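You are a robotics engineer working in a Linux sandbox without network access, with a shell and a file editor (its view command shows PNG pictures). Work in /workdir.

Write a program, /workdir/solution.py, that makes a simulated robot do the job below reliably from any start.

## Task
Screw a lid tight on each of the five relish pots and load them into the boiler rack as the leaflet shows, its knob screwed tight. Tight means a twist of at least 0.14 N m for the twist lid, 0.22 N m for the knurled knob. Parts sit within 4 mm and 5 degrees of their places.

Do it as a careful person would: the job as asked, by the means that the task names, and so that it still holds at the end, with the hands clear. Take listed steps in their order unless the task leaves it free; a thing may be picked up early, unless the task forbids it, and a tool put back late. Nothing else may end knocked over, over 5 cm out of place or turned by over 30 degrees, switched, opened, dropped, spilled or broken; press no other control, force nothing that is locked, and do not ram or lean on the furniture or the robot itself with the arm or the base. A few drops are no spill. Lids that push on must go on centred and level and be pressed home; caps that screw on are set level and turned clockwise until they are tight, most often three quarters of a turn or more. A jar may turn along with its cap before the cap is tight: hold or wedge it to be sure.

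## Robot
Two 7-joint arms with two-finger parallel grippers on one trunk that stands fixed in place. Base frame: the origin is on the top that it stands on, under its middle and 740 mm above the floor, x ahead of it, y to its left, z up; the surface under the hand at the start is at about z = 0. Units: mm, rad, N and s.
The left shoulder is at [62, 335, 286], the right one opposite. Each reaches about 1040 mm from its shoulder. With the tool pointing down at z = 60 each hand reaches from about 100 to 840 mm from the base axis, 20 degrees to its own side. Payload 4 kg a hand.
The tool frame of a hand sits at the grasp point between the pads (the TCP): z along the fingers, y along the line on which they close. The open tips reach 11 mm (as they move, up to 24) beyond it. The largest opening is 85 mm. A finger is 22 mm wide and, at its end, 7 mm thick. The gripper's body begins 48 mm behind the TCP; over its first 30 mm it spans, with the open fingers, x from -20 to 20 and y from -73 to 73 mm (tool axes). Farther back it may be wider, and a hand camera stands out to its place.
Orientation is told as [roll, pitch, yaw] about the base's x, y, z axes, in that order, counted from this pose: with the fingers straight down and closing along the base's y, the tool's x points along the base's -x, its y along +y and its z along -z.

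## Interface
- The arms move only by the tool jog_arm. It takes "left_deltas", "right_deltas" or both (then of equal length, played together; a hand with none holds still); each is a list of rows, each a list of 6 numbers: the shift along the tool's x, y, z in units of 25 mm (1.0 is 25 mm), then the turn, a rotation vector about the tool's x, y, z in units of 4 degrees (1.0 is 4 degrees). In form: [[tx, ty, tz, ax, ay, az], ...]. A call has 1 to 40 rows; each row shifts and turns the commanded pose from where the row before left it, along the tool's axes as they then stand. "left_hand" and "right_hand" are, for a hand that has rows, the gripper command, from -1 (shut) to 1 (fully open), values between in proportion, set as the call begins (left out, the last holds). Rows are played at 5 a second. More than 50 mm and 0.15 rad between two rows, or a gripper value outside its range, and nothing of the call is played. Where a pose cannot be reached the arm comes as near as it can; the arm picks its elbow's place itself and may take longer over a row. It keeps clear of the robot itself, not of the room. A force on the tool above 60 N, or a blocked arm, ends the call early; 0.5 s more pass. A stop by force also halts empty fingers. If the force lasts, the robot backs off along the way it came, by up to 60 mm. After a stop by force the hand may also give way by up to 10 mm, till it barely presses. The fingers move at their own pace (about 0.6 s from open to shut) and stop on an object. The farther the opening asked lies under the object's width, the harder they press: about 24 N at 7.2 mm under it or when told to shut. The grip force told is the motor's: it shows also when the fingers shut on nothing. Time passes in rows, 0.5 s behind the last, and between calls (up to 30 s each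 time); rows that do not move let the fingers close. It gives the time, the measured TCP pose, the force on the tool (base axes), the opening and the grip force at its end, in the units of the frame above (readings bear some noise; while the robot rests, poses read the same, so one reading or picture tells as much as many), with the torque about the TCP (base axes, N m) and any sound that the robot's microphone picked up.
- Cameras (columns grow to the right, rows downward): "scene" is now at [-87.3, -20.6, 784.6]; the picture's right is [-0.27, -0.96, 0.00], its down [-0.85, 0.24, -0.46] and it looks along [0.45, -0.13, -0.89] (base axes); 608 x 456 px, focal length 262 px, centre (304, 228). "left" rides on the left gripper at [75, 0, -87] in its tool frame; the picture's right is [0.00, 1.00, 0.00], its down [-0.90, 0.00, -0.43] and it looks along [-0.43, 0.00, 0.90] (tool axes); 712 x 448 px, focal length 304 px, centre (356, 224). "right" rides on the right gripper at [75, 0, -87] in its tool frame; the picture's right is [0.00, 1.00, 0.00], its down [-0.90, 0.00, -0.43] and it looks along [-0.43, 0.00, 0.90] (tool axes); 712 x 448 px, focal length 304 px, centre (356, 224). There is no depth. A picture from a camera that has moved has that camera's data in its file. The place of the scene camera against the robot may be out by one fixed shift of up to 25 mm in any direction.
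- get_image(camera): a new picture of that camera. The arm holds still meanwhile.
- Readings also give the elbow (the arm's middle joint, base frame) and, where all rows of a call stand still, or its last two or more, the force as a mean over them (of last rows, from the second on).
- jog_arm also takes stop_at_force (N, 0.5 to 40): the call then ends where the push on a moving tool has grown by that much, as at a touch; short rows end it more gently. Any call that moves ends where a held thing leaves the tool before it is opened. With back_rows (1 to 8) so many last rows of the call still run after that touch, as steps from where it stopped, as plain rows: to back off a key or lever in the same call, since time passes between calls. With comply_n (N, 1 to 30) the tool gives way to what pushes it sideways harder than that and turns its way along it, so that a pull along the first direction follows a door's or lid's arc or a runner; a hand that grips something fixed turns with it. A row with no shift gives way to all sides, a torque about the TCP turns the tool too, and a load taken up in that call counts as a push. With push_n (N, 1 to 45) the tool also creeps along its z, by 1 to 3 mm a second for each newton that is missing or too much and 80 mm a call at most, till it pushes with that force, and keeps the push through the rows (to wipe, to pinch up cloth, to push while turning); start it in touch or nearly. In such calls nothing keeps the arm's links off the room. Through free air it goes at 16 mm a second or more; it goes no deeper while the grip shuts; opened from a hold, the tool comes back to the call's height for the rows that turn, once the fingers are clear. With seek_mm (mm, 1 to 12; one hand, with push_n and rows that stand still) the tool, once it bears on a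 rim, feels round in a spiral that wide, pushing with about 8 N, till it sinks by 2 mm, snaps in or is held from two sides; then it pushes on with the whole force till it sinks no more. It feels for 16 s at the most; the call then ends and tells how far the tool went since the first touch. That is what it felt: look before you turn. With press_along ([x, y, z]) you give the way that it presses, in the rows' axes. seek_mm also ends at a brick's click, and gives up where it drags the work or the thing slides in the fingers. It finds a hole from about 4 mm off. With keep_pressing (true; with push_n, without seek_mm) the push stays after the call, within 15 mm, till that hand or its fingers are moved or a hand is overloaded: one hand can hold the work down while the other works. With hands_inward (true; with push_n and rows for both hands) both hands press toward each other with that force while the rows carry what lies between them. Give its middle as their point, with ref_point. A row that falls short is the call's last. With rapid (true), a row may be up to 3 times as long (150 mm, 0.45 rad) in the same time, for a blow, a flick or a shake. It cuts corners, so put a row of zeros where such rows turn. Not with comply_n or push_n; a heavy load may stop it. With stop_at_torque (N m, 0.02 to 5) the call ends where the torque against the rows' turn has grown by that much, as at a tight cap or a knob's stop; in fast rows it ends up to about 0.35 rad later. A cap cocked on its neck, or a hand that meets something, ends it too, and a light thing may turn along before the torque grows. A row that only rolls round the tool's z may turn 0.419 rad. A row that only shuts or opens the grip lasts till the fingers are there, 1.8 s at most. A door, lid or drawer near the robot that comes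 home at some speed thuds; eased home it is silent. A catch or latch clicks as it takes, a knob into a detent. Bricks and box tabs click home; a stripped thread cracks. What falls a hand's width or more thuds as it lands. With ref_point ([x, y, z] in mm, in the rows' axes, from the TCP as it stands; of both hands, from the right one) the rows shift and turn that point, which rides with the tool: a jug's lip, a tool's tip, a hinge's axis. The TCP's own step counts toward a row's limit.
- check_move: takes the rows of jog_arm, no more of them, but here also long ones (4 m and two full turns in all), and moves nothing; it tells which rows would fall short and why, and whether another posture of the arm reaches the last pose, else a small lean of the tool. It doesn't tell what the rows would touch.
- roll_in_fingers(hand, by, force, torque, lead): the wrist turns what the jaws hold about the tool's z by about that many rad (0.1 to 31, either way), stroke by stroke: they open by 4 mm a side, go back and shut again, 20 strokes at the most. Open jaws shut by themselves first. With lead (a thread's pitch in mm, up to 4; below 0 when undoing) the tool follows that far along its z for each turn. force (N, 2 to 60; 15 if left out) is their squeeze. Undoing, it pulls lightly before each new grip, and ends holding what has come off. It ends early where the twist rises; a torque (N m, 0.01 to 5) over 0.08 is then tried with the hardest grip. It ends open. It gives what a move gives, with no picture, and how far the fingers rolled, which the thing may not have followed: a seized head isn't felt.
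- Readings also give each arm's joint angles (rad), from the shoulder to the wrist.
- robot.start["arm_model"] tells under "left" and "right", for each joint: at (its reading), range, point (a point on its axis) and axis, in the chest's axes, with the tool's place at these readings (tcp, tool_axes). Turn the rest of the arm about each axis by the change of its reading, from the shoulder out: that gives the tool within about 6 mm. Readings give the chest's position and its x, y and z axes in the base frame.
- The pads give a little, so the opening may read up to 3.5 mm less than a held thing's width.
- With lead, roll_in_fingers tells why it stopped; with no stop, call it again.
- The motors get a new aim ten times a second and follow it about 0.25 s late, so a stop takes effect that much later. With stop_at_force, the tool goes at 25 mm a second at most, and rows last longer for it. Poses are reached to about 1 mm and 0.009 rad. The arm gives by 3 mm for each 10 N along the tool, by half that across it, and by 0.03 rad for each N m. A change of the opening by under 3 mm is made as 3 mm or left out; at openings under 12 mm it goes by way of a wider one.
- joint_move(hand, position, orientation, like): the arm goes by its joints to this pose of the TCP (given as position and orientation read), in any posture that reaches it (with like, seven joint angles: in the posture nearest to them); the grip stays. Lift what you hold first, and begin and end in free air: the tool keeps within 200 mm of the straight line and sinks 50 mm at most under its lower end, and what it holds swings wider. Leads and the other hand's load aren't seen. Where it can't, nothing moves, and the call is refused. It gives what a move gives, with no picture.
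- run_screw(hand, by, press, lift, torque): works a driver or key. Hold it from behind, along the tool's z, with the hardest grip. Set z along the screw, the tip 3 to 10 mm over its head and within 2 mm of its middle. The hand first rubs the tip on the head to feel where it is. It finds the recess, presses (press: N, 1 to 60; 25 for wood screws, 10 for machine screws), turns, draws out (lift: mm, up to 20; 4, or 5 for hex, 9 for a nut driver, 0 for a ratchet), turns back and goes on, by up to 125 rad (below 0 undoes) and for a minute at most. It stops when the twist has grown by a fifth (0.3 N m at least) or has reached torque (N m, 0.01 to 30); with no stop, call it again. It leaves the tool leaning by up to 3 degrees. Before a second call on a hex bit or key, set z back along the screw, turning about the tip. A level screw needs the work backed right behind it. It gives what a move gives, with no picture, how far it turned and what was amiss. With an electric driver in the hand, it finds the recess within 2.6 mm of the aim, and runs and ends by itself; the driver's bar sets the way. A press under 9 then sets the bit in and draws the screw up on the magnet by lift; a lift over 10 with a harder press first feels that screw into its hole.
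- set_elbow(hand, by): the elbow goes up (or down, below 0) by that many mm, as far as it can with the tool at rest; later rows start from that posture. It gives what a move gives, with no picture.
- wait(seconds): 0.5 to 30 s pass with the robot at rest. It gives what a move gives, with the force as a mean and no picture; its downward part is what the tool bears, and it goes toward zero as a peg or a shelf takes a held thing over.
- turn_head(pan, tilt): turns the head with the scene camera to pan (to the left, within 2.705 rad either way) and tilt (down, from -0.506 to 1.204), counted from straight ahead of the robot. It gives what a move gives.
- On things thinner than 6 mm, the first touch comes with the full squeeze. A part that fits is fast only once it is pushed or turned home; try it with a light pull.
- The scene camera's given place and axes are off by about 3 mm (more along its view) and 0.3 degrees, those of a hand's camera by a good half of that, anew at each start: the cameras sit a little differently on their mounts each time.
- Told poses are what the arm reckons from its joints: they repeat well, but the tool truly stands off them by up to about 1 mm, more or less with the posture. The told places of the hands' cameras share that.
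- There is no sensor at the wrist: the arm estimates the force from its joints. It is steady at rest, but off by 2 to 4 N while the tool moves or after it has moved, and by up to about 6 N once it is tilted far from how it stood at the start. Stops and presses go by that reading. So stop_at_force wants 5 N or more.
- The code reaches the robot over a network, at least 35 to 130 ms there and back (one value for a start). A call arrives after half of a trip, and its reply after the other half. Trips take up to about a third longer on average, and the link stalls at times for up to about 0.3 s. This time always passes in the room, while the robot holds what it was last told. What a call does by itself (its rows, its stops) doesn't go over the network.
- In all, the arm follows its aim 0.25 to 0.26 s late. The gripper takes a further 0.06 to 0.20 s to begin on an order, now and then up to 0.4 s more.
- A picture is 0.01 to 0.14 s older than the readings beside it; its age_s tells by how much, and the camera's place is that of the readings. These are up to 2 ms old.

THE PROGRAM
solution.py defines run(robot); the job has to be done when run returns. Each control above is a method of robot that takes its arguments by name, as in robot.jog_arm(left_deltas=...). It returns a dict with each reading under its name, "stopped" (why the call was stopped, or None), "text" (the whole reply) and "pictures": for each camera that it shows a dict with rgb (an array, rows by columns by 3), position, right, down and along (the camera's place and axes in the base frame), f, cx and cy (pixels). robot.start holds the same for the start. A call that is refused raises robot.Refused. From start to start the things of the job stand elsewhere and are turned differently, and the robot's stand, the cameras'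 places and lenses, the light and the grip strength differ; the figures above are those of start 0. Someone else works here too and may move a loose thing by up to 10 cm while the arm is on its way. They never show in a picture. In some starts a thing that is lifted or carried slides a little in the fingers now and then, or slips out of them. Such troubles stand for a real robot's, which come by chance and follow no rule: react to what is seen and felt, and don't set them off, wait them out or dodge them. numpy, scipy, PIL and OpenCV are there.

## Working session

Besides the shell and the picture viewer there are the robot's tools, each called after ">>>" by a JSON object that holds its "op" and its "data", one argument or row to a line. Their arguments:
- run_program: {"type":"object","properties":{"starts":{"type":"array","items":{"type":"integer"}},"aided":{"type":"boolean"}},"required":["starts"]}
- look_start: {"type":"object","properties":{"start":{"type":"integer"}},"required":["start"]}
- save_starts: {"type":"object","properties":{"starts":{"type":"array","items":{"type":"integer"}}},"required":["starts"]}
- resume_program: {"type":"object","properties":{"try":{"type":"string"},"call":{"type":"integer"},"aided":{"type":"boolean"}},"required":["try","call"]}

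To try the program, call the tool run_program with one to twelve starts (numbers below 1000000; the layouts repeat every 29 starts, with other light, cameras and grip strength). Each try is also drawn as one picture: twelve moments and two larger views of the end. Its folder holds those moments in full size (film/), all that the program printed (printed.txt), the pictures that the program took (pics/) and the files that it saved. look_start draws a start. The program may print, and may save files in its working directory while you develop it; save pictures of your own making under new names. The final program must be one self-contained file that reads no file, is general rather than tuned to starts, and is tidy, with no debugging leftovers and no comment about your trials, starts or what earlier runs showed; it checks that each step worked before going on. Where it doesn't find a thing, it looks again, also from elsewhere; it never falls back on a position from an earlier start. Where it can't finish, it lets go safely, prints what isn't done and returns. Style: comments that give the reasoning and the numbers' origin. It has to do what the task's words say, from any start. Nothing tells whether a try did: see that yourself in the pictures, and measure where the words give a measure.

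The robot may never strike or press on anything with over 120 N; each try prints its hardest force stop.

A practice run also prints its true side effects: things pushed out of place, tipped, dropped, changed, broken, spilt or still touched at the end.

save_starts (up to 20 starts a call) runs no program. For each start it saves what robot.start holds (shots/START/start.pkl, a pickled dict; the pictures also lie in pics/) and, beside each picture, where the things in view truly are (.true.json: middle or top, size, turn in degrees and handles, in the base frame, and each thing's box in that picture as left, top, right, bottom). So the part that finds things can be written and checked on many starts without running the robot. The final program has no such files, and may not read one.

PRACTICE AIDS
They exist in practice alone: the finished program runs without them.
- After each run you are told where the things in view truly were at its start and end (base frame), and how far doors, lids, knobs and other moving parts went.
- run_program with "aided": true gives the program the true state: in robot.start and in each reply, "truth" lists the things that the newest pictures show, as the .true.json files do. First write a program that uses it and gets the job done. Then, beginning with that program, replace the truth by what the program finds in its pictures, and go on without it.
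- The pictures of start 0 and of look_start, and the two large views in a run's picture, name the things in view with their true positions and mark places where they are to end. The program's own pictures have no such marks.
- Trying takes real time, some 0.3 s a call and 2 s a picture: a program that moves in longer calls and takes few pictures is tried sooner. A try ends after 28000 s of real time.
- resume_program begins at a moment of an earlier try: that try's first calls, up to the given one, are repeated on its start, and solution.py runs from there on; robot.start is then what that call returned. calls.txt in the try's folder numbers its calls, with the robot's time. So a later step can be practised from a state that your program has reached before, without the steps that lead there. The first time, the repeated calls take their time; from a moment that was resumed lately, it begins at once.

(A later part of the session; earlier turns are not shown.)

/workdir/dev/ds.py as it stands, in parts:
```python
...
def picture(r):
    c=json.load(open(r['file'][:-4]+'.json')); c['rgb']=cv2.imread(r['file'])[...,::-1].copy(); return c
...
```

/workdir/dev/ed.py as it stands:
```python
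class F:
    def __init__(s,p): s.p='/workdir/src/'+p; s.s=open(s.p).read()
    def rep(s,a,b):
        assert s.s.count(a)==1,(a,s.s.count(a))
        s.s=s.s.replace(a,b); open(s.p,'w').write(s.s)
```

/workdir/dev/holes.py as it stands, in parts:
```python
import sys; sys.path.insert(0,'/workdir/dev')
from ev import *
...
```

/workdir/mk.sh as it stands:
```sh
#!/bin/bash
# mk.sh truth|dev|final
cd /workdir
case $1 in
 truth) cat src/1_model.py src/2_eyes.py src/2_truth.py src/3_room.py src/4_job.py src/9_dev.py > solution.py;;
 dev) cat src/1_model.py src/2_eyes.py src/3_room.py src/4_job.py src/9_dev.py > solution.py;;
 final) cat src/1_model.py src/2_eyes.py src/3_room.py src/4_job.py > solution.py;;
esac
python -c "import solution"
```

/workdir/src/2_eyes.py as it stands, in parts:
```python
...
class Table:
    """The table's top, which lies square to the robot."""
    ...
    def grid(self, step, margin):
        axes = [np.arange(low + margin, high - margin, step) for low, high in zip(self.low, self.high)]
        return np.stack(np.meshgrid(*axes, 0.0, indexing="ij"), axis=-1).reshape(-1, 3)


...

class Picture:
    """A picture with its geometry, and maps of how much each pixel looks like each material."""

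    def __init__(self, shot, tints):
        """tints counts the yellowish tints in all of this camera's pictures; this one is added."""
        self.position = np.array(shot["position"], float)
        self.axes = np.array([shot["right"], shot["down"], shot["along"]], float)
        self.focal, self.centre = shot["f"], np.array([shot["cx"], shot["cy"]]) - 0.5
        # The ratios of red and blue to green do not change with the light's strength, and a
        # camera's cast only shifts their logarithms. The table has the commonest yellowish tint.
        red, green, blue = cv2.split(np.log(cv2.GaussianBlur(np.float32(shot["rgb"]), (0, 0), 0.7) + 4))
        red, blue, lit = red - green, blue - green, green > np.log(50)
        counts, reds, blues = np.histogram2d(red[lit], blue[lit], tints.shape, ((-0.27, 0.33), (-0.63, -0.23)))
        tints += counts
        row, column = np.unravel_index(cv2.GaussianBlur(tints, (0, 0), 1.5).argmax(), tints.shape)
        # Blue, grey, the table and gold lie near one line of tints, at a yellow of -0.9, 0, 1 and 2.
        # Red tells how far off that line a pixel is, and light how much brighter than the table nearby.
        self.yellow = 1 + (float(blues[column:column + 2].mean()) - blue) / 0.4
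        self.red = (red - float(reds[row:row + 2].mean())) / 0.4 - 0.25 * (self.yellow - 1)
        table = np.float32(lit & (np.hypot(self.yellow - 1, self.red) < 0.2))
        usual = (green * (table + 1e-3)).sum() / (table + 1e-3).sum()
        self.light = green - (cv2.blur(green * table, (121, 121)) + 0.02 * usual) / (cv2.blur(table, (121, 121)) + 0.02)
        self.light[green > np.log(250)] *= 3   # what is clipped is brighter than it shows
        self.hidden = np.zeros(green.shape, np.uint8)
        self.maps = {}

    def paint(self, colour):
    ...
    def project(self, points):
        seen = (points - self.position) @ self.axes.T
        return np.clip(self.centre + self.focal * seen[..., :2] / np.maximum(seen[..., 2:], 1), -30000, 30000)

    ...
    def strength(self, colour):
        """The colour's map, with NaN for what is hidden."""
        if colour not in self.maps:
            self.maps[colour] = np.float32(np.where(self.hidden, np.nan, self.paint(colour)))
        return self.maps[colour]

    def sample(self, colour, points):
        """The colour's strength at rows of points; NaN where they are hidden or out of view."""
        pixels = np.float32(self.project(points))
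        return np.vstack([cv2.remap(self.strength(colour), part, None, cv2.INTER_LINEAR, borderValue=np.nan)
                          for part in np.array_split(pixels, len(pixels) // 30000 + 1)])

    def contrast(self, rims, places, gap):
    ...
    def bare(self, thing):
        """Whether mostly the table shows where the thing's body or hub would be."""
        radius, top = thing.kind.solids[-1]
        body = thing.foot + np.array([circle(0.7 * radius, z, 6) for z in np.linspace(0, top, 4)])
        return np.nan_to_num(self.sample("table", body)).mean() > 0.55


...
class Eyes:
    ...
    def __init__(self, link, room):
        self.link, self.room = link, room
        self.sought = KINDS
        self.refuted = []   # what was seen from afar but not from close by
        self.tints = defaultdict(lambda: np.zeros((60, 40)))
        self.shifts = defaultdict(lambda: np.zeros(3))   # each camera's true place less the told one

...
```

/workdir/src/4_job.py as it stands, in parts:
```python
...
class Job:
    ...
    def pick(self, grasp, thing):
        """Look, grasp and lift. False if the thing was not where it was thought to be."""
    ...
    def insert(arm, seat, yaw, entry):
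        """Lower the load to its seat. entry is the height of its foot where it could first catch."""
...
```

View /workdir/v/a.png

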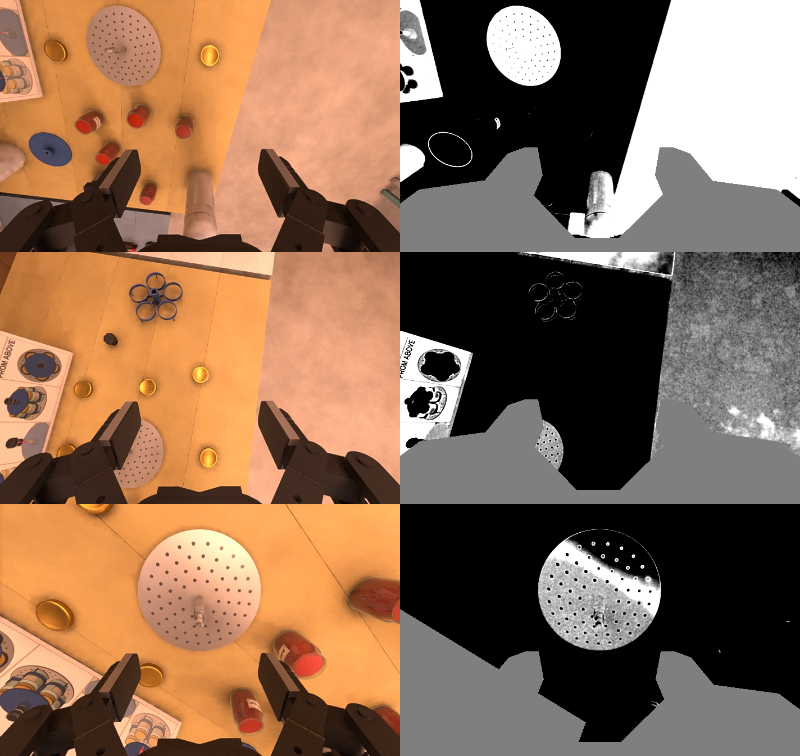

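```bash
cd /workdir && cat > /tmp/e10.py <<'E'
import sys; sys.path.insert(0,'/workdir/dev')
from ed import F
f=F('2_eyes.py')
f.rep('''class Picture:
    """A picture with its geometry, and maps of how much each pixel looks like each material."""

    def __init__(self, shot, tints):
        """tints counts the yellowish tints in all of this camera's pictures; this one is added."""
''','''class Picture:
    """A picture with its geometry, and maps of how much each pixel looks like each material."""
    # The robot stands on the table, so the places between its arms lie on the top; most are bare.
    BEFORE_ROBOT = Table((120, -240), (480, 240)).grid(3, margin=0)[None]

    def __init__(self, shot, tints):
        """tints counts the tints at those places in all of this camera's pictures; this one is added."""
''')
f.rep('''        # camera's cast only shifts their logarithms. The table has the commonest yellowish tint.
''','''        # camera's cast only shifts their logarithms. The commonest tint is the table's.
''')
f.rep('''        counts, reds, blues = np.histogram2d(red[lit], blue[lit], tints.shape, ((-0.27, 0.33), (-0.63, -0.23)))
''','''        seen = (self.pick(np.where(lit, ratio, np.nan), self.BEFORE_ROBOT)[0] for ratio in (red, blue))
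        counts, reds, blues = np.histogram2d(*seen, tints.shape, ((-0.9, 1.1), (-1.4, 0.6)))
''')
f.rep('''    def sample(self, colour, points):
        """The colour's strength at rows of points; NaN where they are hidden or out of view."""
        pixels = np.float32(self.project(points))
        return np.vstack([cv2.remap(self.strength(colour), part, None, cv2.INTER_LINEAR, borderValue=np.nan)
                          for part in np.array_split(pixels, len(pixels) // 30000 + 1)])
''','''    def pick(self, values, points):
        """The values of a map at rows of points; NaN where they are out of view."""
        pixels = np.float32(self.project(points))
        return np.vstack([cv2.remap(values, part, None, cv2.INTER_LINEAR, borderValue=np.nan)
                          for part in np.array_split(pixels, len(pixels) // 30000 + 1)])

    def sample(self, colour, points):
        return self.pick(self.strength(colour), points)
''')
f.rep('''np.zeros((60, 40)))''','''np.zeros((200, 200)))''')
E
python /tmp/e10.py; ./mk.sh dev; ls shots | wc -l; ls shots | sort -n | tr '\n' ' ' | cut -c1-300; ls shots/$(ls shots | head -1) shots/$(ls shots | head -1)/pics
```

```text
29
0 1 2 3 4 5 6 7 8 9 10 11 12 13 14 15 16 17 18 19 20 21 22 23 24 25 26 27 28 
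shots/0:
pics
start.pkl

shots/0/pics:
000_left.json
000_left.png
000_left.true.json
000_right.json
000_right.png
000_right.true.json
000_scene.json
000_scene.png
000_scene.true.json
```

>>> {"op": "save_starts", "data": {
  "starts": [1000,1001,1002,1003,1004,1005,1006,1007,1008,1009,1010,1011,1012,1013,1014,1015,1016,1017,1018,1019]
}}

```text
shots/1000: start.pkl, pics/000_scene.true.json, pics/000_right.true.json, pics/000_left.true.json
shots/1001: start.pkl, pics/000_scene.true.json, pics/000_right.true.json, pics/000_left.true.json
shots/1002: start.pkl, pics/000_scene.true.json, pics/000_right.true.json, pics/000_left.true.json
shots/1003: start.pkl, pics/000_scene.true.json, pics/000_right.true.json, pics/000_left.true.json
shots/1004: start.pkl, pics/000_scene.true.json, pics/000_right.true.json, pics/000_left.true.json
shots/1005: start.pkl, pics/000_scene.true.json, pics/000_right.true.json, pics/000_left.true.json
shots/1006: start.pkl, pics/000_scene.true.json, pics/000_right.true.json, pics/000_left.true.json
shots/1007: start.pkl, pics/000_scene.true.json, pics/000_right.true.json, pics/000_left.true.json
shots/1008: start.pkl, pics/000_scene.true.json, pics/000_right.true.json, pics/000_left.true.json
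shots/1009: start.pkl, pics/000_scene.true.json, pics/000_right.true.json, pics/000_left.true.json
shots/1010: start.pkl, pics/000_scene.true.json, pics/000_right.true.json, pics/000_left.true.json
shots/1011: start.pkl, pics/000_scene.true.json, pics/000_right.true.json, pics/000_left.true.json
shots/1012: start.pkl, pics/000_scene.true.json, pics/000_right.true.json, pics/000_left.true.json
shots/1013: start.pkl, pics/000_scene.true.json, pics/000_right.true.json, pics/000_left.true.json
shots/1014: start.pkl, pics/000_scene.true.json, pics/000_right.true.json, pics/000_left.true.json
shots/1015: start.pkl, pics/000_scene.true.json, pics/000_right.true.json, pics/000_left.true.json
shots/1016: start.pkl, pics/000_scene.true.json, pics/000_right.true.json, pics/000_left.true.json
shots/1017: start.pkl, pics/000_scene.true.json, pics/000_right.true.json, pics/000_left.true.json
shots/1018: start.pkl, pics/000_scene.true.json, pics/000_right.true.json, pics/000_left.true.json
shots/1019: start.pkl, pics/000_scene.true.json, pics/000_right.true.json, pics/000_left.true.json
```

```bash
cd /workdir && cat > dev/casts.py <<'E'
"""table tint, brightness and clipping of each camera at the start pictures"""
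import sys; sys.path.insert(0,'/workdir/dev')
from ev import *
seen={}
for d in sorted(glob.glob('/workdir/shots/*/pics'))+sorted(glob.glob('/workdir/runs/*/pics')):
    k=int(re.findall(r'(\d+)/pics',d)[0])
    if os.path.exists(d+'/000_scene.json') and k not in seen: seen[k]=d
rows=[]
for k,d in seen.items():
    for cam in('scene','left','right'):
        try: c=picture(dict(file=f'{d}/000_{cam}.png'))
        except Exception: continue
        t=np.zeros((200,200)); p=Picture(c,t)
        if t.sum()<3000: continue
        r,b=np.unravel_index(cv2.GaussianBlur(t,(0,0),1.5).argmax(),t.shape)
        m=p.paint('table')>0.8
        rows.append((k,cam,-0.895+0.01*r,-1.395+0.01*b,np.median(c['rgb'][...,1][m]),(c['rgb'][...,0][m]>250).mean()))
A=np.array([r[2:] for r in rows]); print(len(seen),len(rows)); print(np.percentile(A,[0,1,5,25,50,75,95,99,100],axis=0).round(2))
for i in np.argsort(-np.hypot(*(A[:,:2]-np.median(A[:,:2],0)).T))[:12]: print(rows[i][:2],A[i].round(2).tolist())
print('dark',[(rows[i][:2],int(A[i,2])) for i in np.argsort(A[:,2])[:5]]); print('bright',[(rows[i][:2],int(A[i,2])) for i in np.argsort(-A[:,2])[:5]])
E
python dev/casts.py
```

```text
109 322
[[-6.0000e-02 -6.4000e-01  1.0300e+02  0.0000e+00]
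 [ 2.0000e-02 -5.2000e-01  1.0900e+02  0.0000e+00]
 [ 6.0000e-02 -4.9000e-01  1.1605e+02  0.0000e+00]
 [ 1.0000e-01 -4.5000e-01  1.3200e+02  0.0000e+00]
 [ 1.2000e-01 -4.3000e-01  1.4500e+02  0.0000e+00]
 [ 1.5000e-01 -4.0000e-01  1.5675e+02  0.0000e+00]
 [ 1.8000e-01 -3.4000e-01  1.7995e+02  1.0000e-02]
 [ 2.1000e-01 -3.0000e-02  1.9358e+02  1.2000e-01]
 [ 4.4000e-01  3.0000e-02  2.0600e+02  2.6000e-01]]
(212, 'right') [-0.01, 0.03, 144.0, 0.0]
(1004, 'right') [-0.06, 0.01, 146.0, 0.0]
(232, 'right') [0.02, 0.01, 179.0, 0.0]
(221, 'right') [0.02, -0.02, 174.0, 0.13]
(257, 'right') [0.44, -0.64, 147.0, 0.05]
(14, 'left') [0.05, -0.06, 185.0, 0.0]
(217, 'left') [0.06, -0.08, 137.0, 0.0]
(20, 'scene') [0.05, -0.3, 104.0, 0.0]
(25, 'scene') [-0.01, -0.38, 161.0, 0.0]
(6, 'right') [0.03, -0.34, 162.0, 0.0]
(1007, 'left') [0.03, -0.34, 153.0, 0.0]
(230, 'right') [0.02, -0.38, 180.0, 0.0]
dark [((238, 'scene'), 103), ((1012, 'scene'), 104), ((20, 'scene'), 104), ((244, 'scene'), 109), ((28, 'right'), 109)]
bright [((226, 'right'), 206), ((1002, 'left'), 196), ((17, 'left'), 195), ((1002, 'right'), 194), ((237, 'left'), 192)]
```

>>> {"op": "save_starts", "data": {
  "starts": [1020,1021,1022,1023,1024,1025,1026,1027,1028,1029,1030,1031,1032,1033,1034,1035,1036,1037,1038,1039]
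}}

```text
shots/1020: start.pkl, pics/000_scene.true.json, pics/000_right.true.json, pics/000_left.true.json
shots/1021: start.pkl, pics/000_scene.true.json, pics/000_right.true.json, pics/000_left.true.json
shots/1022: start.pkl, pics/000_scene.true.json, pics/000_right.true.json, pics/000_left.true.json
shots/1023: start.pkl, pics/000_scene.true.json, pics/000_right.true.json, pics/000_left.true.json
shots/1024: start.pkl, pics/000_scene.true.json, pics/000_right.true.json, pics/000_left.true.json
shots/1025: start.pkl, pics/000_scene.true.json, pics/000_right.true.json, pics/000_left.true.json
shots/1026: start.pkl, pics/000_scene.true.json, pics/000_right.true.json, pics/000_left.true.json
shots/1027: start.pkl, pics/000_scene.true.json, pics/000_right.true.json, pics/000_left.true.json
shots/1028: start.pkl, pics/000_scene.true.json, pics/000_right.true.json, pics/000_left.true.json
shots/1029: start.pkl, pics/000_scene.true.json, pics/000_right.true.json, pics/000_left.true.json
shots/1030: start.pkl, pics/000_scene.true.json, pics/000_right.true.json, pics/000_left.true.json
shots/1031: start.pkl, pics/000_scene.true.json, pics/000_right.true.json, pics/000_left.true.json
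shots/1032: start.pkl, pics/000_scene.true.json, pics/000_right.true.json, pics/000_left.true.json
shots/1033: start.pkl, pics/000_scene.true.json, pics/000_right.true.json, pics/000_left.true.json
shots/1034: start.pkl, pics/000_scene.true.json, pics/000_right.true.json, pics/000_left.true.json
shots/1035: start.pkl, pics/000_scene.true.json, pics/000_right.true.json, pics/000_left.true.json
shots/1036: start.pkl, pics/000_scene.true.json, pics/000_right.true.json, pics/000_left.true.json
shots/1037: start.pkl, pics/000_scene.true.json, pics/000_right.true.json, pics/000_left.true.json
shots/1038: start.pkl, pics/000_scene.true.json, pics/000_right.true.json, pics/000_left.true.json
shots/1039: start.pkl, pics/000_scene.true.json, pics/000_right.true.json, pics/000_left.true.json
```

>>> {"op": "save_starts", "data": {
  "starts": [1040,1041,1042,1043,1044,1045,1046,1047,1048,1049,1050,1051,1052,1053,1054,1055,1056,1057,1058,1059]
}}

```text
shots/1040: start.pkl, pics/000_scene.true.json, pics/000_right.true.json, pics/000_left.true.json
shots/1041: start.pkl, pics/000_scene.true.json, pics/000_right.true.json, pics/000_left.true.json
shots/1042: start.pkl, pics/000_scene.true.json, pics/000_right.true.json, pics/000_left.true.json
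shots/1043: start.pkl, pics/000_scene.true.json, pics/000_right.true.json, pics/000_left.true.json
shots/1044: start.pkl, pics/000_scene.true.json, pics/000_right.true.json, pics/000_left.true.json
shots/1045: start.pkl, pics/000_scene.true.json, pics/000_right.true.json, pics/000_left.true.json
shots/1046: start.pkl, pics/000_scene.true.json, pics/000_right.true.json, pics/000_left.true.json
shots/1047: start.pkl, pics/000_scene.true.json, pics/000_right.true.json, pics/000_left.true.json
shots/1048: start.pkl, pics/000_scene.true.json, pics/000_right.true.json, pics/000_left.true.json
shots/1049: start.pkl, pics/000_scene.true.json, pics/000_right.true.json, pics/000_left.true.json
shots/1050: start.pkl, pics/000_scene.true.json, pics/000_right.true.json, pics/000_left.true.json
shots/1051: start.pkl, pics/000_scene.true.json, pics/000_right.true.json, pics/000_left.true.json
shots/1052: start.pkl, pics/000_scene.true.json, pics/000_right.true.json, pics/000_left.true.json
shots/1053: start.pkl, pics/000_scene.true.json, pics/000_right.true.json, pics/000_left.true.json
shots/1054: start.pkl, pics/000_scene.true.json, pics/000_right.true.json, pics/000_left.true.json
shots/1055: start.pkl, pics/000_scene.true.json, pics/000_right.true.json, pics/000_left.true.json
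shots/1056: start.pkl, pics/000_scene.true.json, pics/000_right.true.json, pics/000_left.true.json
shots/1057: start.pkl, pics/000_scene.true.json, pics/000_right.true.json, pics/000_left.true.json
shots/1058: start.pkl, pics/000_scene.true.json, pics/000_right.true.json, pics/000_left.true.json
shots/1059: start.pkl, pics/000_scene.true.json, pics/000_right.true.json, pics/000_left.true.json
```

>>> {"op": "save_starts", "data": {
  "starts": [1060,1061,1062,1063,1064,1065,1066,1067,1068,1069,1070,1071,1072,1073,1074,1075,1076,1077,1078,1079]
}}

```text
shots/1060: start.pkl, pics/000_scene.true.json, pics/000_right.true.json, pics/000_left.true.json
shots/1061: start.pkl, pics/000_scene.true.json, pics/000_right.true.json, pics/000_left.true.json
shots/1062: start.pkl, pics/000_scene.true.json, pics/000_right.true.json, pics/000_left.true.json
shots/1063: start.pkl, pics/000_scene.true.json, pics/000_right.true.json, pics/000_left.true.json
shots/1064: start.pkl, pics/000_scene.true.json, pics/000_right.true.json, pics/000_left.true.json
shots/1065: start.pkl, pics/000_scene.true.json, pics/000_right.true.json, pics/000_left.true.json
shots/1066: start.pkl, pics/000_scene.true.json, pics/000_right.true.json, pics/000_left.true.json
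shots/1067: start.pkl, pics/000_scene.true.json, pics/000_right.true.json, pics/000_left.true.json
shots/1068: start.pkl, pics/000_scene.true.json, pics/000_right.true.json, pics/000_left.true.json
shots/1069: start.pkl, pics/000_scene.true.json, pics/000_right.true.json, pics/000_left.true.json
shots/1070: start.pkl, pics/000_scene.true.json, pics/000_right.true.json, pics/000_left.true.json
shots/1071: start.pkl, pics/000_scene.true.json, pics/000_right.true.json, pics/000_left.true.json
shots/1072: start.pkl, pics/000_scene.true.json, pics/000_right.true.json, pics/000_left.true.json
shots/1073: start.pkl, pics/000_scene.true.json, pics/000_right.true.json, pics/000_left.true.json
shots/1074: start.pkl, pics/000_scene.true.json, pics/000_right.true.json, pics/000_left.true.json
shots/1075: start.pkl, pics/000_scene.true.json, pics/000_right.true.json, pics/000_left.true.json
shots/1076: start.pkl, pics/000_scene.true.json, pics/000_right.true.json, pics/000_left.true.json
shots/1077: start.pkl, pics/000_scene.true.json, pics/000_right.true.json, pics/000_left.true.json
shots/1078: start.pkl, pics/000_scene.true.json, pics/000_right.true.json, pics/000_left.true.json
shots/1079: start.pkl, pics/000_scene.true.json, pics/000_right.true.json, pics/000_left.true.json
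```

>>> {"op": "save_starts", "data": {
  "starts": [1080,1081,1082,1083,1084,1085,1086,1087,1088,1089,1090,1091,1092,1093,1094,1095,1096,1097,1098,1099]
}}

```text
shots/1080: start.pkl, pics/000_scene.true.json, pics/000_right.true.json, pics/000_left.true.json
shots/1081: start.pkl, pics/000_scene.true.json, pics/000_right.true.json, pics/000_left.true.json
shots/1082: start.pkl, pics/000_scene.true.json, pics/000_right.true.json, pics/000_left.true.json
shots/1083: start.pkl, pics/000_scene.true.json, pics/000_right.true.json, pics/000_left.true.json
shots/1084: start.pkl, pics/000_scene.true.json, pics/000_right.true.json, pics/000_left.true.json
shots/1085: start.pkl, pics/000_scene.true.json, pics/000_right.true.json, pics/000_left.true.json
shots/1086: start.pkl, pics/000_scene.true.json, pics/000_right.true.json, pics/000_left.true.json
shots/1087: start.pkl, pics/000_scene.true.json, pics/000_right.true.json, pics/000_left.true.json
shots/1088: start.pkl, pics/000_scene.true.json, pics/000_right.true.json, pics/000_left.true.json
shots/1089: start.pkl, pics/000_scene.true.json, pics/000_right.true.json, pics/000_left.true.json
shots/1090: start.pkl, pics/000_scene.true.json, pics/000_right.true.json, pics/000_left.true.json
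shots/1091: start.pkl, pics/000_scene.true.json, pics/000_right.true.json, pics/000_left.true.json
shots/1092: start.pkl, pics/000_scene.true.json, pics/000_right.true.json, pics/000_left.true.json
shots/1093: start.pkl, pics/000_scene.true.json, pics/000_right.true.json, pics/000_left.true.json
shots/1094: start.pkl, pics/000_scene.true.json, pics/000_right.true.json, pics/000_left.true.json
shots/1095: start.pkl, pics/000_scene.true.json, pics/000_right.true.json, pics/000_left.true.json
shots/1096: start.pkl, pics/000_scene.true.json, pics/000_right.true.json, pics/000_left.true.json
shots/1097: start.pkl, pics/000_scene.true.json, pics/000_right.true.json, pics/000_left.true.json
shots/1098: start.pkl, pics/000_scene.true.json, pics/000_right.true.json, pics/000_left.true.json
shots/1099: start.pkl, pics/000_scene.true.json, pics/000_right.true.json, pics/000_left.true.json
```

>>> {"op": "save_starts", "data": {
  "starts": [1100,1101,1102,1103,1104,1105,1106,1107,1108,1109,1110,1111,1112,1113,1114,1115,1116,1117,1118,1119]
}}

```text
shots/1100: start.pkl, pics/000_scene.true.json, pics/000_right.true.json, pics/000_left.true.json
shots/1101: start.pkl, pics/000_scene.true.json, pics/000_right.true.json, pics/000_left.true.json
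shots/1102: start.pkl, pics/000_scene.true.json, pics/000_right.true.json, pics/000_left.true.json
shots/1103: start.pkl, pics/000_scene.true.json, pics/000_right.true.json, pics/000_left.true.json
shots/1104: start.pkl, pics/000_scene.true.json, pics/000_right.true.json, pics/000_left.true.json
shots/1105: start.pkl, pics/000_scene.true.json, pics/000_right.true.json, pics/000_left.true.json
shots/1106: start.pkl, pics/000_scene.true.json, pics/000_right.true.json, pics/000_left.true.json
shots/1107: start.pkl, pics/000_scene.true.json, pics/000_right.true.json, pics/000_left.true.json
shots/1108: start.pkl, pics/000_scene.true.json, pics/000_right.true.json, pics/000_left.true.json
shots/1109: start.pkl, pics/000_scene.true.json, pics/000_right.true.json, pics/000_left.true.json
shots/1110: start.pkl, pics/000_scene.true.json, pics/000_right.true.json, pics/000_left.true.json
shots/1111: start.pkl, pics/000_scene.true.json, pics/000_right.true.json, pics/000_left.true.json
shots/1112: start.pkl, pics/000_scene.true.json, pics/000_right.true.json, pics/000_left.true.json
shots/1113: start.pkl, pics/000_scene.true.json, pics/000_right.true.json, pics/000_left.true.json
shots/1114: start.pkl, pics/000_scene.true.json, pics/000_right.true.json, pics/000_left.true.json
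shots/1115: start.pkl, pics/000_scene.true.json, pics/000_right.true.json, pics/000_left.true.json
shots/1116: start.pkl, pics/000_scene.true.json, pics/000_right.true.json, pics/000_left.true.json
shots/1117: start.pkl, pics/000_scene.true.json, pics/000_right.true.json, pics/000_left.true.json
shots/1118: start.pkl, pics/000_scene.true.json, pics/000_right.true.json, pics/000_left.true.json
shots/1119: start.pkl, pics/000_scene.true.json, pics/000_right.true.json, pics/000_left.true.json
```

>>> {"op": "save_starts", "data": {
  "starts": [1120,1121,1122,1123,1124,1125,1126,1127,1128,1129,1130,1131,1132,1133,1134,1135,1136,1137,1138,1139]
}}

```text
shots/1120: start.pkl, pics/000_scene.true.json, pics/000_right.true.json, pics/000_left.true.json
shots/1121: start.pkl, pics/000_scene.true.json, pics/000_right.true.json, pics/000_left.true.json
shots/1122: start.pkl, pics/000_scene.true.json, pics/000_right.true.json, pics/000_left.true.json
shots/1123: start.pkl, pics/000_scene.true.json, pics/000_right.true.json, pics/000_left.true.json
shots/1124: start.pkl, pics/000_scene.true.json, pics/000_right.true.json, pics/000_left.true.json
shots/1125: start.pkl, pics/000_scene.true.json, pics/000_right.true.json, pics/000_left.true.json
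shots/1126: start.pkl, pics/000_scene.true.json, pics/000_right.true.json, pics/000_left.true.json
shots/1127: start.pkl, pics/000_scene.true.json, pics/000_right.true.json, pics/000_left.true.json
shots/1128: start.pkl, pics/000_scene.true.json, pics/000_right.true.json, pics/000_left.true.json
shots/1129: start.pkl, pics/000_scene.true.json, pics/000_right.true.json, pics/000_left.true.json
shots/1130: start.pkl, pics/000_scene.true.json, pics/000_right.true.json, pics/000_left.true.json
shots/1131: start.pkl, pics/000_scene.true.json, pics/000_right.true.json, pics/000_left.true.json
shots/1132: start.pkl, pics/000_scene.true.json, pics/000_right.true.json, pics/000_left.true.json
shots/1133: start.pkl, pics/000_scene.true.json, pics/000_right.true.json, pics/000_left.true.json
shots/1134: start.pkl, pics/000_scene.true.json, pics/000_right.true.json, pics/000_left.true.json
shots/1135: start.pkl, pics/000_scene.true.json, pics/000_right.true.json, pics/000_left.true.json
shots/1136: start.pkl, pics/000_scene.true.json, pics/000_right.true.json, pics/000_left.true.json
shots/1137: start.pkl, pics/000_scene.true.json, pics/000_right.true.json, pics/000_left.true.json
shots/1138: start.pkl, pics/000_scene.true.json, pics/000_right.true.json, pics/000_left.true.json
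shots/1139: start.pkl, pics/000_scene.true.json, pics/000_right.true.json, pics/000_left.true.json
```

>>> {"op": "save_starts", "data": {
  "starts": [1140,1141,1142,1143,1144,1145,1146,1147,1148,1149,1150,1151,1152,1153,1154,1155,1156,1157,1158,1159]
}}

```text
shots/1140: start.pkl, pics/000_scene.true.json, pics/000_right.true.json, pics/000_left.true.json
shots/1141: start.pkl, pics/000_scene.true.json, pics/000_right.true.json, pics/000_left.true.json
shots/1142: start.pkl, pics/000_scene.true.json, pics/000_right.true.json, pics/000_left.true.json
shots/1143: start.pkl, pics/000_scene.true.json, pics/000_right.true.json, pics/000_left.true.json
shots/1144: start.pkl, pics/000_scene.true.json, pics/000_right.true.json, pics/000_left.true.json
shots/1145: start.pkl, pics/000_scene.true.json, pics/000_right.true.json, pics/000_left.true.json
shots/1146: start.pkl, pics/000_scene.true.json, pics/000_right.true.json, pics/000_left.true.json
shots/1147: start.pkl, pics/000_scene.true.json, pics/000_right.true.json, pics/000_left.true.json
shots/1148: start.pkl, pics/000_scene.true.json, pics/000_right.true.json, pics/000_left.true.json
shots/1149: start.pkl, pics/000_scene.true.json, pics/000_right.true.json, pics/000_left.true.json
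shots/1150: start.pkl, pics/000_scene.true.json, pics/000_right.true.json, pics/000_left.true.json
shots/1151: start.pkl, pics/000_scene.true.json, pics/000_right.true.json, pics/000_left.true.json
shots/1152: start.pkl, pics/000_scene.true.json, pics/000_right.true.json, pics/000_left.true.json
shots/1153: start.pkl, pics/000_scene.true.json, pics/000_right.true.json, pics/000_left.true.json
shots/1154: start.pkl, pics/000_scene.true.json, pics/000_right.true.json, pics/000_left.true.json
shots/1155: start.pkl, pics/000_scene.true.json, pics/000_right.true.json, pics/000_left.true.json
shots/1156: start.pkl, pics/000_scene.true.json, pics/000_right.true.json, pics/000_left.true.json
shots/1157: start.pkl, pics/000_scene.true.json, pics/000_right.true.json, pics/000_left.true.json
shots/1158: start.pkl, pics/000_scene.true.json, pics/000_right.true.json, pics/000_left.true.json
shots/1159: start.pkl, pics/000_scene.true.json, pics/000_right.true.json, pics/000_left.true.json
```

```bash
cd /workdir && cat > /tmp/e11.py <<'E'
import sys; sys.path.insert(0,'/workdir/dev')
from ed import F
f=F('2_eyes.py')
f.rep('''        tints += counts
''','''        tints += counts * np.exp(-5 * blues[:-1])   # yellow counts for more, or the leaflet's even white might win
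''')
E
python /tmp/e11.py; sed -i 's/if t.sum()<3000: continue/if np.isfinite(p.pick(p.red,p.BEFORE_ROBOT)).sum()<3000: continue/; s/.round(2))$/.round(2).tolist())/' dev/casts.py; python dev/casts.py
```

```text
249 732
[[-0.01, -0.64, 101.0, 0.0], [0.05, -0.52, 109.62, 0.0], [0.07, -0.5, 118.55, 0.0], [0.1, -0.46, 133.0, 0.0], [0.12, -0.44, 144.0, 0.0], [0.15, -0.4, 156.0, 0.0], [0.18, -0.36, 176.0, 0.0], [0.21, -0.34, 191.38, 0.08], [0.44, -0.3, 206.0, 0.26]]
(257, 'right') [0.44, -0.64, 147.0, 0.05]
(1114, 'left') [0.26, -0.5, 163.0, 0.0]
(1077, 'right') [0.23, -0.56, 156.0, 0.01]
(20, 'scene') [0.05, -0.3, 104.0, 0.0]
(25, 'scene') [-0.01, -0.38, 161.0, 0.0]
(6, 'right') [0.03, -0.34, 162.0, 0.0]
(1007, 'left') [0.03, -0.34, 153.0, 0.0]
(18, 'left') [0.06, -0.32, 127.0, 0.0]
(11, 'left') [0.06, -0.32, 155.0, 0.0]
(230, 'right') [0.02, -0.38, 180.0, 0.0]
(1107, 'scene') [0.2, -0.54, 118.0, 0.0]
(1157, 'left') [0.07, -0.32, 134.0, 0.0]
dark [((1055, 'scene'), 101), ((238, 'scene'), 103), ((20, 'scene'), 104), ((1012, 'scene'), 104), ((1146, 'right'), 107)]
bright [((226, 'right'), 206), ((1140, 'left'), 198), ((1080, 'left'), 198), ((1002, 'left'), 197), ((17, 'left'), 195)]
```

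```bash
cd /workdir && n=$(grep -n ">>>" runs/061_start251/log.txt | head -1 | cut -d: -f1); sed -E 's/ q \[[^]]*\]//; s/ Tz [^ ]* / /' runs/061_start251/log.txt | sed -n "$((n-22)),$((n+32))p" | grep -v "take_way" | cut -c1-210
```

```text
284 531.6 r  set_lid/fetch/pick/take_hold/feel dz21 a-0 {'stop_at_force': 7} [442.3, -257.3, 23.7] F [-1.3, 0.6, 4.4] w 68.0 0.2   L(444,-257,0 y-170 t0)
285 533.0 r  set_lid/fetch/pick/take_hold/grip dz0 a0 {'right_hand': -1.0} [442.3, -257.4, 23.7] F [-1.1, 0.6, 4.6] w 52.4 39.9   L(444,-257,0 y-170 t0)
286 534.6 r  set_lid/fetch/pick/go dz-15 a-0  [442.1, -257.6, 38.3] F [-0.3, 1.0, 1.1] w 52.4 39.9   L(444,-257,15 y-170 t0)
289 PIC right set_lid/bring/look_at_rack/look
    LOAD lid True slid [0.0, 0.0, 0.0] err [0.2, -1.9, 0.5] yaw -64.0 tilt 0.0
    RACK True [0.5, 0.5] moved [-1.7, -1.5] err [-1.6, -0.2, 0.0] yaw 91.0 tilt 0.0
    MEAS pot True like 1.88 moved [-0.2, 0.0] err [-1.8, -0.6, -0.0] yaw 120.0 tilt 0.0
290 542.9 r  set_lid/insert/go dz102 a-0  [250.5, -186.2, 102.4] F [0.2, 0.9, 4.1] w 52.4 39.9   P(252,-186,4 y120 t0) L(250,-185,79 y-64 t0)
291 545.1 r  set_lid/insert/feel dz15 a-0 {'stop_at_force': 7} [251.0, -186.2, 91.9] F [0.4, -0.4, 6.6] w 52.4 39.9 STOP stopped in row 8 (right hand): the force on the tool changed by as much as was asked; the
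292 546.8 r  set_lid/press dz0 a0 {'push_n': 6} [250.7, -186.2, 92.2] F [1.5, -0.4, 6.4] w 52.4 39.5   P(252,-186,4 y119 t0) L(250,-185,66 y-64 t6)
293 551.8 r  set_lid/spin dz0 a170 {'push_n': 6} [250.1, -186.3, 92.3] F [-1.4, 2.4, 7.7] w 52.4 39.6   P(250,-186,4 y110 t0) L(251,-187,65 y126 t7)
294 552.6 r  set_lid/ease dz-2 a0  [249.9, -186.2, 93.0] F [-0.8, 3.8, 3.5] w 52.4 40.2   P(250,-186,4 y110 t0) L(251,-187,66 y126 t7)
295 554.0 r  set_lid/grip dz0 a0 {'right_hand': 0.41} [250.4, -186.2, 93.0] F [-0.3, 3.9, 3.9] w 60.5 0.3   P(250,-186,4 y110 t0) L(234,-179,44 y148 t45)
296 555.8 r  set_lid/go dz-92 a0  [250.1, -186.2, 184.8] F [-1.4, 0.7, 1.4] w 60.5 0.1   
===== lifting a pot to tighten its lid call 296 real 716 cpu 40
302 PIC left lift_out/take_by_lid/look_at_rack/look
    RACK True [0.39, 0.39] moved [1.3, 1.1] err [-0.3, 0.9, 0.0] yaw 91.0 tilt 0.0
    MEAS closed pot False like 0.00 moved [0.0, 0.0] err [1.7, 0.2, -0.0] yaw 110.0 tilt 0.0
>>> lifting a pot to tighten its lid: the lid does not show on its pot
===== clearing up call 302 real 727 cpu 41
303 570.1 l  recover/grip dz0 a0 {'left_hand': 1.0} [247.6, -186.6, 191.0] F [1.3, -0.9, -3.1] w 85.1 0.1   
304 PIC left recover/look
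307 PIC left recover/take_stock/look_at_rack/look
    RACK True [0.43, 0.43] moved [0.4, 0.6] err [0.1, 1.5, 0.0] yaw 91.0 tilt 0.0
    MEAS pot False like 0.00 moved [0.0, 0.0] err [0.2, -0.4, -0.0] yaw -120.0 tilt 0.0
    MEAS pot True like 1.78 moved [-2.4, 0.4] err [-0.0, 1.2, -0.0] yaw 110.0 tilt 0.0
    MEAS closed pot False like -0.07 moved [0.0, 0.0] err [2.4, 0.8, -0.0] yaw 110.0 tilt 0.0
    MEAS pot False like 0.00 moved [0.0, 0.0] err [0.3, 2.6, -0.0] yaw 154.0 tilt 0.0
    MEAS closed pot False like 0.00 moved [0.0, 0.0] err [0.1, 0.5, -0.0] yaw -39.0 tilt 0.0
    MEAS closed pot False like 0.00 moved [0.0, 0.0] err [0.4, 1.1, -0.0] yaw -170.0 tilt 0.0
    MEAS disc False like -0.02 moved [0.0, 0.0] err [66.1, -522.5, 75.0] yaw 15.0 tilt 0.0
===== setting the lids call 307 real 734 cpu 41
310 PIC left set_lid/fetch/pick/look
    MEAS lid True like 2.89 moved [0.2, 0.0] err [-0.6, 0.5, 1.0] yaw -33.0 tilt 175.0
311 581.9 l  set_lid/fetch/pick/go dz108 a-0 {'left_hand': 0.6} [180.8, -159.4, 44.7] F [1.3, -1.1, -2.2] w 68.3 0.1   L(181,-160,-1 y-33 t175)
312 583.1 l  set_lid/fetch/pick/go dz-0 a-0  [180.8, -159.4, 44.7] F [1.1, -1.0, -2.2] w 68.3 0.1   L(181,-160,-1 y-33 t175)
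313 584.3 l  set_lid/fetch/pick/go dz-0 a-0  [180.8, -159.4, 44.7] F [1.2, -1.0, -2.4] w 68.3 0.1   L(181,-160,-1 y-33 t175)
314 585.5 l  set_lid/fetch/pick/go dz-0 a-0  [180.8, -159.4, 44.7] F [1.3, -0.9, -2.5] w 68.3 0.0   L(181,-160,-1 y-33 t175)
315 PIC left set_lid/fetch/pick/look
    MEAS lid True like 2.51 moved [-1.0, -0.8] err [-1.6, -0.2, 1.0] yaw -33.0 tilt 175.0
316 587.7 l  set_lid/fetch/pick/take_hold/feel dz21 a-0 {'stop_at_force': 7} [180.8, -159.3, 24.0] F [1.6, -0.9, -1.9] w 68.3 0.1   L(181,-160,-1 y-33 t175)
317 589.1 l  set_lid/fetch/pick/take_hold/grip dz0 a0 {'left_hand': -1.0} [180.8, -159.3, 24.3] F [1.5, -0.7, -1.8] w 51.5 39.6   L(181,-159,-1 y-34 t175)
318 590.7 l  set_lid/fetch/pick/go dz-15 a-0  [179.9, -160.2, 39.4] F [1.0, -0.2, -1.8] w 51.5 39.8   L(181,-160,14 y-34 t175)
321 PIC left set_lid/bring/look_at_rack/look
    LOAD lid True slid [0.0, 0.0, 0.0] err [-1.0, 0.5, 0.5] yaw -42.0 tilt 175.0
    RACK True [0.47, 0.47] moved [0.2, -0.6] err [0.3, 0.9, 0.0] yaw 91.0 tilt 0.0
    MEAS pot True like 1.43 moved [0.1, 0.8] err [0.4, 1.2, -0.0] yaw -39.0 tilt 0.0
322 597.4 l  set_lid/insert/go dz102 a-0  [353.2, -149.8, 103.5] F [1.1, -1.9, -1.7] w 51.5 39.2   P(353,-151,4 y-39 t0) L(354,-150,78 y-42 t175)
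```

```bash
cd /workdir && ls && wc -l src/*.py && cat mk.sh && cat dev/sm.sh && ls runs | tail -15
```

```text
dev
lay.py
mk.sh
pics
runs
shots
solution.py
src
src_030
src_040
src_053
src_059
start0
v
   454 src/1_model.py
   542 src/2_eyes.py
    52 src/2_truth.py
   149 src/3_room.py
   915 src/4_job.py
   122 src/9_dev.py
  2234 total
#!/bin/bash
# mk.sh truth|dev|final
cd /workdir
case $1 in
 truth) cat src/1_model.py src/2_eyes.py src/2_truth.py src/3_room.py src/4_job.py src/9_dev.py > solution.py;;
 dev) cat src/1_model.py src/2_eyes.py src/3_room.py src/4_job.py src/9_dev.py > solution.py;;
 final) cat src/1_model.py src/2_eyes.py src/3_room.py src/4_job.py > solution.py;;
esac
python -c "import solution"
#!/bin/bash
grep -E "=====|>>>|FALLEN|END|STOP.*limit|Error" /workdir/runs/$1/log.txt | grep -v ": dropped" | sed -E 's/ q \[[^]]*\]//; s/ real.*//' | cut -c1-${3:-200} | head -${2:-70}
060_start245
060_start246
060_start247
061_start248
061_start249
061_start250
061_start251
061_start252
061_start253
061_start254
061_start255
061_start256
061_start257
061_start258
061_start259
```

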